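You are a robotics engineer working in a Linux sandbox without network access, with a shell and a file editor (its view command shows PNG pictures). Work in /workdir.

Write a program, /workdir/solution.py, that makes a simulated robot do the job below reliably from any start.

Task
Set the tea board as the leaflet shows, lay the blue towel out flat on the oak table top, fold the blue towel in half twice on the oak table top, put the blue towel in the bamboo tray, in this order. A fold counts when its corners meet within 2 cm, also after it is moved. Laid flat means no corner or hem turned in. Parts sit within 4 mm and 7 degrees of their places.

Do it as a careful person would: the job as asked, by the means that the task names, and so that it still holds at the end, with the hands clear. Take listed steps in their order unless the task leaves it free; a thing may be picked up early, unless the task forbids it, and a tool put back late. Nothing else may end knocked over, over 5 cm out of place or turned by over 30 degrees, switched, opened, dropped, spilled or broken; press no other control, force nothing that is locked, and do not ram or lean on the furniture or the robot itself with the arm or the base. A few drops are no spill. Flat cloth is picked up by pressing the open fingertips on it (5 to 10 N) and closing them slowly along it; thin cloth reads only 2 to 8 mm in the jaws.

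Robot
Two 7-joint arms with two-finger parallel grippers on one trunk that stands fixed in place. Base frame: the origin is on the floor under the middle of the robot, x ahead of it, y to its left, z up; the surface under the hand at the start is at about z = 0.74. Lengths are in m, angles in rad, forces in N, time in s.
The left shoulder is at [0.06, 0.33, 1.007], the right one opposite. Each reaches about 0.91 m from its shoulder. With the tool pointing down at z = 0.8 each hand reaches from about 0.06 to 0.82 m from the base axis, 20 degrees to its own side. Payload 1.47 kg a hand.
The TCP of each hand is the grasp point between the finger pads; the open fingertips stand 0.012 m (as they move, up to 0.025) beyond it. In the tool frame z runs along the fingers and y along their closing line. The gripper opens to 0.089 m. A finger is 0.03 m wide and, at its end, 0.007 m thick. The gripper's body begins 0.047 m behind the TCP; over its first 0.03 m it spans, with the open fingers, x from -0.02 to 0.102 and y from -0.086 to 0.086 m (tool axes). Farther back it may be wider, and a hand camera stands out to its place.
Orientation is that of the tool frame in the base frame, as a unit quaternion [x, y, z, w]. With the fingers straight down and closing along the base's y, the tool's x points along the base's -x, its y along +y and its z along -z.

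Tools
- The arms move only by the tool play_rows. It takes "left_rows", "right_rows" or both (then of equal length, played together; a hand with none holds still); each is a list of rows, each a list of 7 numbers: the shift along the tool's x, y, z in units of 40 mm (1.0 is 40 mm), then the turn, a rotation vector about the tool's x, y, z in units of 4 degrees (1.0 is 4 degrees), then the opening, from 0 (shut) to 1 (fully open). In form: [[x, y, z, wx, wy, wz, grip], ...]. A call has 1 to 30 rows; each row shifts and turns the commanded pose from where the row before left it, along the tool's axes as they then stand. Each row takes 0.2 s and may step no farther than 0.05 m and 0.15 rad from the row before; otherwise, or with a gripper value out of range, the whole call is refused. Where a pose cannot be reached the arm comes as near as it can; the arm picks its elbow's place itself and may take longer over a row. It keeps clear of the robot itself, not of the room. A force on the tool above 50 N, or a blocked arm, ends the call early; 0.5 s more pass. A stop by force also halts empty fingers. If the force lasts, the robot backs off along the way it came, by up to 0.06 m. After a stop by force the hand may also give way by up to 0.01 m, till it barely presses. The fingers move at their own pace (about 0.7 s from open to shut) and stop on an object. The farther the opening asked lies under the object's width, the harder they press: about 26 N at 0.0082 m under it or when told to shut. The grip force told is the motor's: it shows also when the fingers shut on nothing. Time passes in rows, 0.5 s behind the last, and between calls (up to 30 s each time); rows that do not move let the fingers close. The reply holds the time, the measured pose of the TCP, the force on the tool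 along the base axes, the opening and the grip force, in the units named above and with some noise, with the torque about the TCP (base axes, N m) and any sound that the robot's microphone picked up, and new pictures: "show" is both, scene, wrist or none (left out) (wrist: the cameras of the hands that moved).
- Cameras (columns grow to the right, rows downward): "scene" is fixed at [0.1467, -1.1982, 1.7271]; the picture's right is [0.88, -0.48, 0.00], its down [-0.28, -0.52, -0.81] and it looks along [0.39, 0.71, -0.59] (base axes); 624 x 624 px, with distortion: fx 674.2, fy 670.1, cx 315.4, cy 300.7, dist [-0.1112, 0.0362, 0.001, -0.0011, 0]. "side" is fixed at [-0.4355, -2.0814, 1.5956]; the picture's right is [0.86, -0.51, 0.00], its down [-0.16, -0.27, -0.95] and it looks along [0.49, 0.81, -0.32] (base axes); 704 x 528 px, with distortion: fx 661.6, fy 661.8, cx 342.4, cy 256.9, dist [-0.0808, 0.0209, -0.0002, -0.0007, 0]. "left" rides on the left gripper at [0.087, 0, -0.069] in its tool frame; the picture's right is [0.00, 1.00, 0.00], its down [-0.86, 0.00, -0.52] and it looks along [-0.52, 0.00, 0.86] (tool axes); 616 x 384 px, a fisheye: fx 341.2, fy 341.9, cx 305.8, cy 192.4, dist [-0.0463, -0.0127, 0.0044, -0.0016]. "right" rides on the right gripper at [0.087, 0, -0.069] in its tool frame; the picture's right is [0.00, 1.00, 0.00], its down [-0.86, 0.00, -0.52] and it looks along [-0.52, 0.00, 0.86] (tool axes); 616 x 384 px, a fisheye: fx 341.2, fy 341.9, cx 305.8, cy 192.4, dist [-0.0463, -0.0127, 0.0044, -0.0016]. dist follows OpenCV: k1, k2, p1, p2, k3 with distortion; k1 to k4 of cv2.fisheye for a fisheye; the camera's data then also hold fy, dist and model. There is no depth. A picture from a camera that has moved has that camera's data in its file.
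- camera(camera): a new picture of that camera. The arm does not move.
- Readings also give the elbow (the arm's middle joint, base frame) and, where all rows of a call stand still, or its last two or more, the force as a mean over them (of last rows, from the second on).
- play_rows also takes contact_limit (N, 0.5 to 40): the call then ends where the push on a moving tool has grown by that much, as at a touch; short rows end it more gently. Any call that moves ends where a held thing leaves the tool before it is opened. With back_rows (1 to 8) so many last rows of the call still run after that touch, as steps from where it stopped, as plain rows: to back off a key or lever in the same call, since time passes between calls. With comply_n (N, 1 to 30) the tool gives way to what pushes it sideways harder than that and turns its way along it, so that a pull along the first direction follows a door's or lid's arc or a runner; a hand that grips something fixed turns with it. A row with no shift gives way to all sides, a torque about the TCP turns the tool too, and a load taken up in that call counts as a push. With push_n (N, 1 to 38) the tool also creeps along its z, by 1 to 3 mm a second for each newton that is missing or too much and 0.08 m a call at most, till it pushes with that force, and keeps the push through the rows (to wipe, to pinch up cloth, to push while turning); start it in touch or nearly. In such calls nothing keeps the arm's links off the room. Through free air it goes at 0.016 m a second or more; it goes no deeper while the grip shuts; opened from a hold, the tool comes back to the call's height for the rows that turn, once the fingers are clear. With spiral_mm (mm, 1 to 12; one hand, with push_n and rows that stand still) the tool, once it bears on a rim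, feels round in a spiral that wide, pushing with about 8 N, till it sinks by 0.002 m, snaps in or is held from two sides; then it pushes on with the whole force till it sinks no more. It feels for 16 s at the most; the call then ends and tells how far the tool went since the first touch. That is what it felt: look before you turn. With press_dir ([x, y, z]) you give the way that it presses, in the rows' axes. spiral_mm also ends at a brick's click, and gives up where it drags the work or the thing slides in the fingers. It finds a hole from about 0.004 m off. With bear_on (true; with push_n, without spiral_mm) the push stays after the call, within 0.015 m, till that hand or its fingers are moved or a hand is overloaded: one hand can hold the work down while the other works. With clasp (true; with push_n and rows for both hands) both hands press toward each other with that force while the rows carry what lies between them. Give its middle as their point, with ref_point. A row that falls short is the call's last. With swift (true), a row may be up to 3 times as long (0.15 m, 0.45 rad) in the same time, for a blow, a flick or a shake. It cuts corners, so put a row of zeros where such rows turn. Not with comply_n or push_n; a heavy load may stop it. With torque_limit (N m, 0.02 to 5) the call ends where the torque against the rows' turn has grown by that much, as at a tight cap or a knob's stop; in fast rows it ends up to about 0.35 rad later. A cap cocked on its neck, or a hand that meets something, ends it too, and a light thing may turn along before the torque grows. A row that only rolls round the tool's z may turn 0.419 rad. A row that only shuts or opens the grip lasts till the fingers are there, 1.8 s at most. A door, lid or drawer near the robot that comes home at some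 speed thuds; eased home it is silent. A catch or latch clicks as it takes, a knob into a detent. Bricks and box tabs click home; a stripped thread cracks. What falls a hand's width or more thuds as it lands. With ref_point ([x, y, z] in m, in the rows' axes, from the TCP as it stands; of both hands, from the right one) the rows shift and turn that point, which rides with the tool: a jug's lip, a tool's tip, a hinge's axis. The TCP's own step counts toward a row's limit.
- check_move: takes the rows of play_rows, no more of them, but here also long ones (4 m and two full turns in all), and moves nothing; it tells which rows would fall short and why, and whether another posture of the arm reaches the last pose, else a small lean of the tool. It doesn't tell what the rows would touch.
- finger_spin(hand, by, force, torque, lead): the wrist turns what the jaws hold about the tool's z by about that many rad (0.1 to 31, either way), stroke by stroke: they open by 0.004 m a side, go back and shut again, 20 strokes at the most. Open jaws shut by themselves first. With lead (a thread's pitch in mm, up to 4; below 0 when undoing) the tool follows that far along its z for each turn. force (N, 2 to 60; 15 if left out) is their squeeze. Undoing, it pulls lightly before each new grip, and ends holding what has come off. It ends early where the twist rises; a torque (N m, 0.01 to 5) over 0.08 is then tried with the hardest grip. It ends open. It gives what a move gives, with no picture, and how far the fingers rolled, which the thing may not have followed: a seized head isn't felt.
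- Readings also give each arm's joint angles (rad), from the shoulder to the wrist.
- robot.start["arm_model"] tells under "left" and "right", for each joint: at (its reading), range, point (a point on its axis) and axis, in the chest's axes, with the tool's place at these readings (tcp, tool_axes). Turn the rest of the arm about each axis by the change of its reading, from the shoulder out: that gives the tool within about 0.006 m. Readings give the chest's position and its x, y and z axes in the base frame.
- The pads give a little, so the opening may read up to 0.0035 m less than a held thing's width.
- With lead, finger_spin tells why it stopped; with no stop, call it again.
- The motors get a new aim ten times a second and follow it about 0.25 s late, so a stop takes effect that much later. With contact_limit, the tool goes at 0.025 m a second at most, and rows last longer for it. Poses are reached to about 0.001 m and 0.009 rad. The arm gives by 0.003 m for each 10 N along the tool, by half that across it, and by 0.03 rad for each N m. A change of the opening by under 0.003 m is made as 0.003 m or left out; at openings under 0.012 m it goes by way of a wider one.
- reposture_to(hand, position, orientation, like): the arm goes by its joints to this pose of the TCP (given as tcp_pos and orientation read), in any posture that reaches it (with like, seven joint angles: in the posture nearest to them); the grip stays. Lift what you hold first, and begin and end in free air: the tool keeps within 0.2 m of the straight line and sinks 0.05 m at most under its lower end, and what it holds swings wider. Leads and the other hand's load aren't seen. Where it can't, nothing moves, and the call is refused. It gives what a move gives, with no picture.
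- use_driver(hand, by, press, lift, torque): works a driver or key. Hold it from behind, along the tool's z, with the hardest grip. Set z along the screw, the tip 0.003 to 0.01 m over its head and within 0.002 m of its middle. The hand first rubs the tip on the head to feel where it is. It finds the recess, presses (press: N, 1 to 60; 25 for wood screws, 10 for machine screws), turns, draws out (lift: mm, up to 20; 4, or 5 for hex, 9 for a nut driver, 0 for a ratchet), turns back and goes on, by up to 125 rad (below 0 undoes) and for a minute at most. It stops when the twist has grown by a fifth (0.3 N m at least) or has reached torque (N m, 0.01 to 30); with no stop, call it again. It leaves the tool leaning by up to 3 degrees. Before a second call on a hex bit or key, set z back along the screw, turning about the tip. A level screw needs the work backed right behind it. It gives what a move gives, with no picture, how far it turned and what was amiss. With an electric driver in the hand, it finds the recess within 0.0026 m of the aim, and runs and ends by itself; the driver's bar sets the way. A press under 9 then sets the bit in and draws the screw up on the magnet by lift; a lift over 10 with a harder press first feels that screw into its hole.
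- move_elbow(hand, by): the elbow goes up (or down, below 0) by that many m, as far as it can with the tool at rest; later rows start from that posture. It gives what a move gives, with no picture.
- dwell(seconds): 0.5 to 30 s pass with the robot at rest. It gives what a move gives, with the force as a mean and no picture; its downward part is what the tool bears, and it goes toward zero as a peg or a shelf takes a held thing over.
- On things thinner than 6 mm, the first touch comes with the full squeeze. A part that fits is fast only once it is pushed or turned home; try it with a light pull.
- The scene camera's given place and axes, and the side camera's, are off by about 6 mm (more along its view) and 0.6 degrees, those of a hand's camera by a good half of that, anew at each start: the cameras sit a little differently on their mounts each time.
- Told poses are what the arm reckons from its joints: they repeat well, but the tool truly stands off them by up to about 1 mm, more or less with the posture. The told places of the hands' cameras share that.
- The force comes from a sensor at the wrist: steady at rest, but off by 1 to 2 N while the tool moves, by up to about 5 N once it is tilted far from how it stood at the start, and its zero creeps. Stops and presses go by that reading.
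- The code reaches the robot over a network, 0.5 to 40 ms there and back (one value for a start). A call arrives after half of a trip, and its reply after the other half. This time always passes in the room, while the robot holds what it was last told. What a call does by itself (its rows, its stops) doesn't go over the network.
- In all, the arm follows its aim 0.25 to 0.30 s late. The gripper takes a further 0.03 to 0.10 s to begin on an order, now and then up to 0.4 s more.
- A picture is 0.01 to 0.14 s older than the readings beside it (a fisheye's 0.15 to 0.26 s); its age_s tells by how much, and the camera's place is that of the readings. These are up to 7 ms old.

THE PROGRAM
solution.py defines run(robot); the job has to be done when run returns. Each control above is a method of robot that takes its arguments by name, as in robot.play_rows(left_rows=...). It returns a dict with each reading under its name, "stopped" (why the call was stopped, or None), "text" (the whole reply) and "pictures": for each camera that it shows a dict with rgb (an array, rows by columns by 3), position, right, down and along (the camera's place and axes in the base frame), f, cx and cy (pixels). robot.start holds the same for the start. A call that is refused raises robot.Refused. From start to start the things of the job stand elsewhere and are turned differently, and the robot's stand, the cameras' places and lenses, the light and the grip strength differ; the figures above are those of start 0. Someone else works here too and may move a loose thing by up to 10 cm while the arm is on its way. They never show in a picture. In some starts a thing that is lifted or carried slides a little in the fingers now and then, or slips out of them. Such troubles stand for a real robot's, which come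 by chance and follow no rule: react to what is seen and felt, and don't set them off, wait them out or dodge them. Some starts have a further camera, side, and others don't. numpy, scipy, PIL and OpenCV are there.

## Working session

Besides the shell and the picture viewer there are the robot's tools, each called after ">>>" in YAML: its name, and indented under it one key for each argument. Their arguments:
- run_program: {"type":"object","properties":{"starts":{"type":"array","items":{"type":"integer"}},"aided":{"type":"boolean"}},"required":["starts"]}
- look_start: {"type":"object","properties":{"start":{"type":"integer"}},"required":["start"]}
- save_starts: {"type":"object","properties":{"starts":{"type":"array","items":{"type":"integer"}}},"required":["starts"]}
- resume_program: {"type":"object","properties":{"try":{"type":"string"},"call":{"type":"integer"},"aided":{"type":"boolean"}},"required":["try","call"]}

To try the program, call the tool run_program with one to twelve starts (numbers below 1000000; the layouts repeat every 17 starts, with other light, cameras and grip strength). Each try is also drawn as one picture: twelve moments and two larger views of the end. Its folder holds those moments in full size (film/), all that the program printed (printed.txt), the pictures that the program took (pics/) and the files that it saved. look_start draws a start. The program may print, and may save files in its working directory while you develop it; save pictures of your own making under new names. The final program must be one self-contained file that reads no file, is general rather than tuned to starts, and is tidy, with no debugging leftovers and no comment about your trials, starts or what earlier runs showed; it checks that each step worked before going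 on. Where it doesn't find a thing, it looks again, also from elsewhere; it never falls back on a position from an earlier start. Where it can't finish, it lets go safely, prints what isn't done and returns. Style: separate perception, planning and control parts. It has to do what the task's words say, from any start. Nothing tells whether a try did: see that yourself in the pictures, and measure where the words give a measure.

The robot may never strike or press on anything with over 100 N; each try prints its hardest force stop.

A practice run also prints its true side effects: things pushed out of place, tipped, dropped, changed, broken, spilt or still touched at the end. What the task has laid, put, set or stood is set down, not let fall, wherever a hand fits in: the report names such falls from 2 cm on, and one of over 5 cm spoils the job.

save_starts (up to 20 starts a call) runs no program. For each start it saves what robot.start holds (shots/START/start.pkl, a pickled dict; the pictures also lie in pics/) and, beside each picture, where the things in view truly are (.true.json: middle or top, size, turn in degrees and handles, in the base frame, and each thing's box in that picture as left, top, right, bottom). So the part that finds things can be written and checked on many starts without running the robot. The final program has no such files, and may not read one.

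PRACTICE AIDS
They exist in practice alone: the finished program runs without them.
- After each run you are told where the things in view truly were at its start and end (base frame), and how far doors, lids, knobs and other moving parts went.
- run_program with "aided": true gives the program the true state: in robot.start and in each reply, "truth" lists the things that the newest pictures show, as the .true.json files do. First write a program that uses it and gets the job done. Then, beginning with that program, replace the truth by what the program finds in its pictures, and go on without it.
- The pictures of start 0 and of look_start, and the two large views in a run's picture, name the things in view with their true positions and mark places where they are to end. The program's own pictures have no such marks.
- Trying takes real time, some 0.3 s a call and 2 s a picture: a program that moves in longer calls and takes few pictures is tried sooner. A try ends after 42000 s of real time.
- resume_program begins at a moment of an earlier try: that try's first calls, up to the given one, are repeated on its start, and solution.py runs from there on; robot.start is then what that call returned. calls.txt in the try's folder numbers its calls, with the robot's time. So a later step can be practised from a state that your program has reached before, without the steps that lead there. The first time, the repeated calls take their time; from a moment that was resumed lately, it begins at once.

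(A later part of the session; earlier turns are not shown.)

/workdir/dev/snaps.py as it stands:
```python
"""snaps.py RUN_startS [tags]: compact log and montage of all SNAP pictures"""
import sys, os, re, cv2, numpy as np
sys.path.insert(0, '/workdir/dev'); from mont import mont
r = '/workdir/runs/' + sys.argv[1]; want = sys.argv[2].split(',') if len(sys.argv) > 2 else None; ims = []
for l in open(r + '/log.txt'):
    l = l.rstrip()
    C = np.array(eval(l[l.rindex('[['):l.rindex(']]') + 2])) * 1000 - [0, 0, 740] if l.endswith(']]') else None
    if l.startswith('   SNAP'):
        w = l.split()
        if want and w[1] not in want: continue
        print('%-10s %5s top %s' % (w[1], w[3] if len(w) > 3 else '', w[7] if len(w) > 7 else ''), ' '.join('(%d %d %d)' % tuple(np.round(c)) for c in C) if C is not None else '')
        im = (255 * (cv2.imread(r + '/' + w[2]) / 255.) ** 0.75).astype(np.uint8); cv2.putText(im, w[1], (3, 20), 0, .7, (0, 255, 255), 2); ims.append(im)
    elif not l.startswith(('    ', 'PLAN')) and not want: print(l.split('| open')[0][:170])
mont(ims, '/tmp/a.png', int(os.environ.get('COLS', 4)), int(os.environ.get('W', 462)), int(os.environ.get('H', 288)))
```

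```bash
cd /workdir && STAGE=3 python3 dev/mock.py 10 2>&1 | tail -20; cat dev/exp25.py
```

```text
    return self.play(tracks, grips, **options)
           ~~~~~~~~~^^^^^^^^^^^^^^^^^^^^^^^^^^
  File "solution.py", line 1464, in play
    unhindered = self._call(self.robot.play_rows, **rows, **options)
  File "solution.py", line 1507, in _call
    self.reading = control(**arguments)
                   ~~~~~~~^^^^^^^^^^^^^
  File "solution.py", line 2326, in call
    try: r = getattr(s.r, name)(**kw)
             ~~~~~~~~~~~~~~~~~~^^^^^^
  File "/workdir/dev/mock.py", line 53, in play_rows
    if was and not s.shut: s.next()
                           ~~~~~~^^
  File "/workdir/dev/mock.py", line 33, in next
    elif s.stage in (4, 5): s.poly = LAYS[-1].middle + G['turned'](sq * [.5, 1], LAYS[-1].way) if s.stage == 4 else s.poly; C = s.poly[[0, 1, 1, 0]]
                                     ~~~~^^^^
IndexError: list index out of range

real 1.0171787738800049

RUN = int(os.getcwd().split('/')[-1].split('_')[0]) if os.getcwd().split('/')[-1][:3].isdigit() else 0
def trial(towel, spy, v):
    st, H, A, z = towel.station, towel.hands, towel.arms, towel.z
    towel.look(0.006); cloth = towel.cloth; hand = 'left'
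    wall = max(tray_walls(towel.tray), key=lambda w: heading(w.way)[1]); way = wall.way; spine_side = heading(wall.way - math.pi / 2)
    F = cloth.frame; e = F.facing(way); C = np.roll(F.corners, -e, 0); nose = C[:2].mean(0); way = angle_of(nose - C[2:].mean(0)); print('NOSE', nose, way)
    opening = v['depth'] + v['gap']
    hold = Hold(nose + v['aside'] * spine_side - (v['depth'] - opening / 2) * heading(way), way + math.pi, opening, v['thick'] / (opening + 0.007), v['push'])
    g = Grasp({hand: hold}, {hand: way + math.pi / 2}, 0, 0); H.approach(g)
    def feel(tag): print('   FEEL', tag, A.force(hand), A.reading[hand + '_moment'], H.tips(hand) - z * UP, A.pose(hand).lean, A.opening(hand))
    feel('free')
    H.touch_down({hand: hold.pose(g.yaws[hand], z + v['thick'] / 2)}); feel('touch')
    A.jaws({hand: opening}, rows=1, after=7, push_n=hold.push); feel('pushed'); snap(st, hand, 'touched')
    for to in (opening - 0.014, opening - 0.028, 0.0):
        now = A.grip[hand] * MAX_OPENING
        A.jaws({hand: to}, rows=max(3, round((now - to) / 0.005)), before=1, after=2, push_n=hold.push, shifts={hand: at(-v['pinned'] * (now - max(to, 0.008)) / 2 * heading(way), 0.0)}); feel('closing'); snap(st, hand, 'closing')
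    A.jaws({hand: 0.0}, rows=3, after=1, shifts={hand: 0.0004 * hold.push * UP})
    t = H.middle()[:2]
    pts = np.vstack([at(t + 0.01 * heading(way), 0.03), wall.places((-0.03, 0.06), (0.02, 0.065), (TRAY_HALF + 0.005 + SIDE / 4 - 0.045, 0.05), (TRAY_HALF + 0.005 + SIDE / 4 - 0.015, TRAY_FLOOR + 0.012))]) + z * UP
    H.carry(pts[:3], speed=0.08, rest=1); snap(st, hand, 'overwall')
    H.carry(pts[3:], speed=0.08, rest=1); snap(st, hand, 'in')
    H.let_go(); snap(st, hand, 'released'); print('STOWED', worst(spy))
VARIANTS = {35: dict(depth=0.042, gap=0.007, aside=0.0, thick=0.0048, push=14, pinned=1.0)}
def run(robot):
    spy = Spy(robot)
    if 'mock' in os.getcwd():
        st = Station(spy); spy.station = st; tea = TeaSet(st); MOCK_TEA(tea); towel = Towel(st, tea)
    else: st, tea, towel = load_state('/workdir/runs/034_start1574/state/33.pkl', spy)
    spy.cloth = True; watch(towel, spy)
    try:
        v = VARIANTS.get(RUN, VARIANTS[35]); print('VARIANT', v)
        trial(towel, spy, v)
    except Exception as e:
        print(traceback.format_exc()); builtins.print('FAILED', repr(e))
    print('real', time.time() - T0)
```

```bash
cd /workdir && wc -l parts/*.py && cat parts/75_cloth_hands.py
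```

```text
    16 parts/00_head.py
    87 parts/10_geometry.py
    72 parts/20_view.py
   275 parts/22_tea_sight.py
    90 parts/24_table_sight.py
    61 parts/25_tray_sight.py
   190 parts/26_cloth_sight.py
   168 parts/40_plan.py
   442 parts/44_cloth_plan.py
   136 parts/50_control.py
    70 parts/60_station.py
   294 parts/70_tea.py
   182 parts/75_cloth_hands.py
   229 parts/80_towel.py
  2312 total


# ---------------------------------------------------------------- control: hands on the towel

class ClothHands:
    """Pinches the towel with one hand or two, moves it by the fingertips and lets go of it."""

    EMPTY = 0.0007          # jaws that close to less than this hold nothing
    FIRM = 0.0013           # and to less than this, too little
    ASIDE = 0.22            # how far outward a hand waits that has nothing to do

    def __init__(self, station):
        self.station, self.arms, self.z = station, station.arms, station.z
        self.hands = []

    def tips(self, hand):
        pose = self.arms.pose(hand)
        return pose.p + TIP * pose.axes[:, 2]

    def middle(self):
        return np.mean([self.tips(hand) for hand in self.hands], axis=0)

    def yaws(self):
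        return {hand: self.arms.pose(hand).yaw for hand in SHOULDER}

    def holding(self):
        return [hand for hand in self.hands if self.arms.opening(hand) > self.EMPTY]

    def approach(self, grasp, shut=False):
        """Brings the hands over their holds; a hand that has none gets out of the way."""
        poses = {hand: hold.pose(grasp.yaws[hand], self.z).shifted(0.07 * UP) for hand, hold in grasp.holds.items()}
        openings = {hand: 0.0 if shut else hold.opening for hand, hold in grasp.holds.items()}
        if len(poses) == 1:
            other = OTHER[next(iter(poses))]
            return self.station.travel({**poses, other: self.station.home(other, self.ASIDE)}, openings, rest=1, ceiling=0.15)
        across = poses["left"].p - poses["right"].p
        more = unit(across) * max(0.0, 0.26 - norm(across)) / 2 + 0.055 * UP
        wide = {"left": poses["left"].shifted(more), "right": poses["right"].shifted(more * [-1, -1, 1])}
        return self.station.travel(wide, openings, ceiling=0.15) and \
            self.arms.move({hand: [within_reach(hand, pose)] for hand, pose in poses.items()}, speed=0.15, rest=1)

    def touch_down(self, poses):
        """Lowers the hands to poses in which the fingertips would be on the table; False if something is in the way."""
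        self.hands = list(poses)
        if not self.arms.move({hand: [pose.shifted(0.028 * UP)] for hand, pose in poses.items()}, speed=0.12):
            return False
        self.arms.move({hand: [pose.shifted(0.004 * UP)] for hand, pose in poses.items()}, speed=0.025, contact_limit=8)
        return all(self.arms.pose(hand).p[2] < pose.p[2] + 0.018 for hand, pose in poses.items())

    def pinch(self, grasp):
        """Presses the open fingertips down and shuts them slowly; True if every hand has cloth."""
        if not self.touch_down({hand: hold.pose(grasp.yaws[hand], self.z) for hand, hold in grasp.holds.items()}):
            return False
        hold = max(grasp.holds.values(), key=lambda hold: hold.opening)
        self.arms.jaws(dict.fromkeys(self.hands, 0.0), rows=round(hold.opening / 0.0068), before=6, after=1, push_n=hold.push)
        self.seen("pressed")
        if hold.push > 7:
            self.arms.jaws(dict.fromkeys(self.hands, 0.0), rows=3, after=1, shifts=dict.fromkeys(self.hands, 0.0004 * hold.push * UP))
        return all(self.FIRM < self.arms.opening(hand) and self.tips(hand)[2] < self.z + 0.018 for hand in self.hands)

    def shift_grip(self, grasp):
        """Lets go of a pinched ridge, which stays standing, and takes it at another place."""
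        (hand, hold), = grasp.holds.items()
        pose = hold.pose(grasp.yaws[hand], self.z)
        self.arms.jaws({hand: 0.025}, rows=2, shifts={hand: 0.004 * UP})
        self.arms.go(hand, self.arms.pose(hand).shifted(0.04 * UP), speed=0.1)
        if not self.arms.go(hand, pose.shifted(0.045 * UP), opening=hold.opening, speed=0.1, rest=1):
            return False
        self.seen("shifted")
        if hold.push:
            return self.pinch(grasp)
        return (self.arms.go(hand, pose.shifted(0.005 * UP), speed=0.05)
                and self.arms.jaws({hand: 0.0}, rows=6, after=2) and self.arms.opening(hand) > self.FIRM)

    def scoop(self, hand, wall):
        """Slips the lower finger under the spine that rests on a wall, and shuts the upper one on it."""
        self.hands, yaw = [hand], self.arms.pose(hand).yaw
        way = wall.way_under() + self.z * UP
        poses = [wall.scoop_pose(tip, yaw, wall.SCOOP_OPENING) for tip in way]
        return (self.arms.go(hand, poses[1], speed=0.08) and self.arms.go(hand, *poses[2:], speed=0.025, contact_limit=6)
                and self.arms.jaws({hand: 0.0}, rows=7, after=2, shifts={hand: wall.scoop_pose(way[-1], yaw, 0.004).p - poses[-1].p})
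                and self.arms.opening(hand) > self.FIRM)

    def smooth(self, grasp):
        """Presses the shut fingertips on the cloth and opens them, which draws out a crease."""
        (hand, hold), = grasp.holds.items()
        if self.touch_down({hand: replace(hold, opening=0.0).pose(grasp.yaws[hand], self.z)}):
            self.arms.jaws({hand: hold.opening}, rows=round(hold.opening / 0.008), before=3, after=1, push_n=5)
        self.lift_off()

    def carry(self, way, turns=None, leans=None, slack=0.0, speed=0.2, over_rim=None, **options):
        """Takes the point between the fingertips along a way; turns and leans, if given, are the
        hands' at each stop. True if it got there with the cloth in all hands."""
        paths, low = {}, way
        for hand in self.hands:
            offset, yaw = (self.tips(hand) - self.middle())[:2], self.arms.pose(hand).yaw
            way = at(low, np.maximum(np.array(low)[:, 2], self.z + TRAY_RIM + 0.014)) if hand == over_rim else low
            paths[hand] = [fingertips_at(hand, place + at(turned(offset - slack / 2 * unit(offset), turn), 0.0), yaw + turn, lean)
                           for place, turn, lean in zip(way, turns or [0.0] * len(way), leans or [(0, 0)] * len(way))]
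        return self.arms.move(paths, speed=speed, **options) and self.holding() == self.hands

    def stretch(self, most):
        """Draws the hands apart until the cloth is taut."""
        apart = norm(self.tips("left") - self.tips("right"))
        if apart < most - 0.004:
            self.carry([self.middle()], slack=apart - most, speed=0.014, contact_limit=2.5)

    def hang(self, lay, turn, speed):
        """Lifts the cloth and turns it on the way to the start of the lay."""
        start, first = self.middle(), lay.track()[0] + self.z * UP
        high = at(lay.middle if lay.length > 0.75 * SIDE else start, first[2])
        rise = [start + 0.04 * UP, at((2 * start + high) / 3, self.z + 0.62 * (high[2] - self.z)), high]
        shares = (0.25, 0.5, 0.75, 1.0)
        return self.carry(rise + [high + share * (first - high) for share in shares],
                          [0, 0, 0] + [share * turn for share in shares], [(0, 0)] * 6 + [lay.slant],
                          slack=0.003, speed=speed, rest=2)

    def lay_down(self, lay, speed):
        return self.carry(lay.track() + self.z * UP, leans=lay.leans(), slack=0.004, speed=speed, over_rim=lay.over_rim, rest=1)

    def tip_over(self, way):
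        """Lets go of an edge that was dragged along a way, and flattens it where it was held."""
        if not self.carry([at(self.middle()[:2] + 0.005 * heading(way), self.z + 0.006)], speed=0.03):
            return False
        poses = {hand: self.arms.pose(hand).shifted((self.z - self.tips(hand)[2]) * UP) for hand in self.hands}
        self.arms.jaws(dict.fromkeys(self.hands, 0.03), rows=2)
        self.across(poses, way, (0.0, 0.028), (0.018, 0.028), speed=0.1)
        self.across(poses, way, (0.018, 0.028), openings=dict.fromkeys(self.hands, 0.0), rest=1)
        self.seen("released")
        if self.holding():
            return False
        self.flatten(poses, way)
        return True

    def smooth_hem(self, grasp):
        (hand, hold), = grasp.holds.items()
        poses, self.hands = {hand: fingertips_at(hand, at(hold.point, self.z), grasp.yaws[hand])}, [hand]
        self.across(poses, hold.way + math.pi, (0.018, 0.028), speed=0.1)
        self.flatten(poses, hold.way + math.pi)

    def flatten(self, poses, way):
        """An edge that was pinched stands curled, and would be tucked under if pressed as it is.
        So the shut fingertips tip it inward first, and then draw it flat along a way."""
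        self.across(poses, way, (0.017, 0.021), (-0.01, 0.006), speed=0.035, rest=1)
        self.arms.jaws(dict.fromkeys(self.hands, 0.0), rows=4, before=3, push_n=4,
                       shifts={hand: 0.022 * closing_line(pose, way) for hand, pose in poses.items()})
        self.lift_off()
        self.seen("flat")

    def across(self, poses, way, *stops, **options):
        """Moves the hands across an edge, through stops that lie out from the poses and over them."""
        self.arms.move({hand: [pose.shifted(out * closing_line(pose, way) + height * UP) for out, height in stops]
                        for hand, pose in poses.items()}, **options)

    def seen(self, tag):
        pass

    def lift_off(self):
        self.arms.move({hand: [self.arms.pose(hand).shifted(0.06 * UP)] for hand in self.hands}, speed=0.1)

    def draw(self, wall, way, leans):
        """Draws the held spine along a way toward a wall of the tray, or over it."""
        return self.carry(way + self.z * UP, leans=[wall.lean(angle) for angle in leans], speed=0.08, rest=1)

    def set_down(self, place):
        """Brings held cloth down on the table as it comes, as near to a place as the arms allow."""
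        for share in (1.0, 0.5, 0.0):
            here = self.middle()
            over = here + share * (at(place, min(here[2], self.z + 0.22)) - here)
            if here[2] > self.z + 0.035 and self.holding():
                self.hands = self.holding()
                self.carry([over, at(over, self.z + 0.025)], speed=0.12)

    def let_go(self, way=None):
        """Opens the jaws and lifts them, drawing them off the cloth along a way."""
        away = np.zeros(2) if way is None else heading(way)
        self.arms.jaws(dict.fromkeys(self.hands, 0.05 if way is None else 0.03), rows=2)
        poses = {hand: self.arms.pose(hand) for hand in self.hands}
        self.arms.move({hand: [fingertips_at(hand, self.tips(hand) + by, pose.yaw, pose.lean)
                               for by in (at(0.03 * away, 0.018), at(0.035 * away, 0.07))]
                        for hand, pose in poses.items()}, speed=0.1)
        self.hands = []
```

>>> resume_program:
  try: "034_start1574"
  call: 184
  aided: true

```text
start 1574: the program ran to its end; ended at 336 s after 21 calls; force stops 0; side effects: none; picture: runs/035_start1574/film.png
truly, at the start (base frame, m): tea board middle [0.555, -0.304, 0.748], turned -86.0 degrees; clay teapot middle [0.37, -0.434, 0.772], turned 88.0 degrees; tea infuser middle [0.328, -0.306, 0.759], turned -113.0 degrees; teapot lid middle [0.319, 0.04, 0.756], turned 77.0 degrees; tea cup middle [0.302, -0.123, 0.76], turned -64.0 degrees; tea cup middle [0.528, -0.071, 0.76], turned 135.0 degrees; tea cup middle [0.282, -0.202, 0.76], turned -83.0 degrees; tea cup middle [0.388, -0.216, 0.76], turned -105.0 degrees; blue towel middle [0.456, 0.087, 0.758], its own corners [[0.495, 0.136, 0.748], [0.493, 0.02, 0.741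], [0.335, 0.015, 0.751], [0.443, 0.21, 0.741]], 34% lying open; oak table top top [0.565, 0.01, 0.74], turned -90.0 degrees; cloth tray top [0.38, 0.36, 0.745], turned -90.0 degrees; bamboo tray middle [0.38, 0.36, 0.751], turned -90.0 degrees; tea set leaflet middle [0.765, -0.234, 0.873], turned -92.0 degrees
truly, at the end (base frame, m): tea board middle [0.554, -0.304, 0.748], turned -87.0 degrees; clay teapot middle [0.55, -0.235, 0.784], turned -88.0 degrees; tea infuser middle [0.552, -0.235, 0.799], turned -116.0 degrees; teapot lid middle [0.552, -0.234, 0.827], turned 76.0 degrees; tea cup middle [0.52, -0.328, 0.772], turned -74.0 degrees; tea cup middle [0.591, -0.323, 0.772], turned 136.0 degrees; tea cup middle [0.524, -0.394, 0.772], turned -83.0 degrees; tea cup middle [0.596, -0.388, 0.772], turned -106.0 degrees; blue towel middle [0.373, 0.379, 0.749], its own corners [[0.301, 0.319, 0.759], [0.306, 0.304, 0.746], [0.3, 0.305, 0.746], [0.304, 0.319, 0.751]], 26% lying open; oak table top top [0.565, 0.01, 0.74], turned -90.0 degrees; cloth tray top [0.38, 0.36, 0.745], turned -90.0 degrees; bamboo tray middle [0.38, 0.36, 0.751], turned -90.0 degrees
```

```bash
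cd /workdir && cat runs/035_start1574/log.txt | cut -c1-260 | head -60; python3 dev/snaps.py 035_start1574
```

```text
VARIANT {'depth': 0.042, 'gap': 0.007, 'aside': 0.0, 'thick': 0.0048, 'push': 14, 'pinned': 1.0}
LOOK call 2 t 311 real 402 area 0.25 whole 1 open 0 flat 0 sides [146 148 143 150] gaps [1 3 1 5] rag 5 | open 0.27 top 0.756  d01 12 d12 8 d23 12 d30 5 d02 15 d13 7 [[0.327, 0.002, 0.753], [0.329, 0.0, 0.741], [0.323, -0.006, 0.741], [0.329, 0.002, 0.748]]
NOSE [0.395  0.1439] 1.5813200114187005
   FEEL free [-0.6 -0.2  0.3] [0.04, -0.1, 0.01] [0.3944 0.1255 0.0697] [-0.0036 -0.09  ] 0.0488
   FEEL touch [-0.3  0.1  0.5] [0.0, -0.06, 0.01] [0.3961 0.126  0.004 ] [ 0.0024 -0.088 ] 0.0488
   FEEL pushed [-5.   3.2 14.2] [0.43, 0.07, 0.05] [ 0.3963  0.1264 -0.0001] [ 0.0025 -0.074 ] 0.0501
   SNAP touched pics/228_left.png 0.0501 open 0.27 top 0.755  d01 13 d12 8 d23 13 d30 5 d02 16 d13 8 [[0.327, 0.003, 0.753], [0.329, 0.0, 0.741], [0.323, -0.006, 0.741], [0.329, 0.003, 0.748]]
   FEEL closing [-2.1  6.2 13.1] [0.25, 0.09, -0.02] [0.3979 0.1202 0.0015] [ 0.0025 -0.078 ] 0.036
   SNAP closing pics/230_left.png 0.036 open 0.26 top 0.757  d01 14 d12 8 d23 12 d30 8 d02 16 d13 7 [[0.327, 0.006, 0.754], [0.33, 0.003, 0.741], [0.324, -0.003, 0.741], [0.33, 0.006, 0.747]]
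   FEEL closing [-0.5  3.1 12.7] [0.05, 0.05, -0.05] [0.3987 0.1115 0.0019] [ 0.0103 -0.086 ] 0.0212
   SNAP closing pics/232_left.png 0.0212 open 0.24 top 0.767  d01 13 d12 8 d23 12 d30 6 d02 15 d13 8 [[0.327, 0.007, 0.753], [0.33, 0.003, 0.741], [0.324, -0.002, 0.741], [0.33, 0.006, 0.748]]
   FEEL closing [-0.4  3.7 12.6] [-0.07, 0.0, 0.0] [0.3992 0.1049 0.0026] [ 0.0066 -0.088 ] 0.0123
   SNAP closing pics/234_left.png 0.0123 open 0.22 top 0.766  d01 13 d12 8 d23 11 d30 7 d02 16 d13 6 [[0.329, 0.003, 0.754], [0.331, 0.0, 0.741], [0.326, -0.006, 0.741], [0.331, 0.002, 0.747]]
   SNAP overwall pics/237_left.png 0.012 open 0.18 top 0.829  d01 12 d12 8 d23 13 d30 6 d02 14 d13 9 [[0.299, 0.202, 0.749], [0.305, 0.195, 0.741], [0.298, 0.191, 0.741], [0.302, 0.203, 0.744]]
   SNAP in pics/239_left.png 0.012 open 0.23 top 0.781  d01 20 d12 6 d23 16 d30 7 d02 19 d13 16 [[0.301, 0.319, 0.759], [0.306, 0.304, 0.746], [0.3, 0.305, 0.746], [0.303, 0.319, 0.752]]
   SNAP released pics/242_left.png 0.0501 open 0.26 top 0.764  d01 20 d12 6 d23 15 d30 9 d02 19 d13 16 [[0.301, 0.319, 0.759], [0.306, 0.304, 0.746], [0.3, 0.305, 0.746], [0.304, 0.319, 0.751]]
STOWED 20.5
real 661.3426840305328
VARIANT {'depth': 0.042, 'gap': 0.007, 'aside': 0.0, 'thick': 0.0048, 'push': 14, 'pinned': 1.0}
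LOOK call 2 t 311 real 402 area 0.25 whole 1 open 0 flat 0 sides [146 148 143 150] gaps [1 3 1 5] rag 5 
NOSE [0.395  0.1439] 1.5813200114187005
   FEEL free [-0.6 -0.2  0.3] [0.04, -0.1, 0.01] [0.3944 0.1255 0.0697] [-0.0036 -0.09  ] 0.0488
   FEEL touch [-0.3  0.1  0.5] [0.0, -0.06, 0.01] [0.3961 0.126  0.004 ] [ 0.0024 -0.088 ] 0.0488
   FEEL pushed [-5.   3.2 14.2] [0.43, 0.07, 0.05] [ 0.3963  0.1264 -0.0001] [ 0.0025 -0.074 ] 0.0501
touched    0.0501 top 0.755 (327 3 13) (329 0 1) (323 -6 1) (329 3 8)
   FEEL closing [-2.1  6.2 13.1] [0.25, 0.09, -0.02] [0.3979 0.1202 0.0015] [ 0.0025 -0.078 ] 0.036
closing    0.036 top 0.757 (327 6 14) (330 3 1) (324 -3 1) (330 6 7)
   FEEL closing [-0.5  3.1 12.7] [0.05, 0.05, -0.05] [0.3987 0.1115 0.0019] [ 0.0103 -0.086 ] 0.0212
closing    0.0212 top 0.767 (327 7 13) (330 3 1) (324 -2 1) (330 6 8)
   FEEL closing [-0.4  3.7 12.6] [-0.07, 0.0, 0.0] [0.3992 0.1049 0.0026] [ 0.0066 -0.088 ] 0.0123
closing    0.0123 top 0.766 (329 3 14) (331 0 1) (326 -6 1) (331 2 7)
overwall   0.012 top 0.829 (299 202 9) (305 195 1) (298 191 1) (302 203 4)
in         0.012 top 0.781 (301 319 19) (306 304 6) (300 305 6) (303 319 12)
released   0.0501 top 0.764 (301 319 19) (306 304 6) (300 305 6) (304 319 11)
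STOWED 20.5
real 661.3426840305328
```

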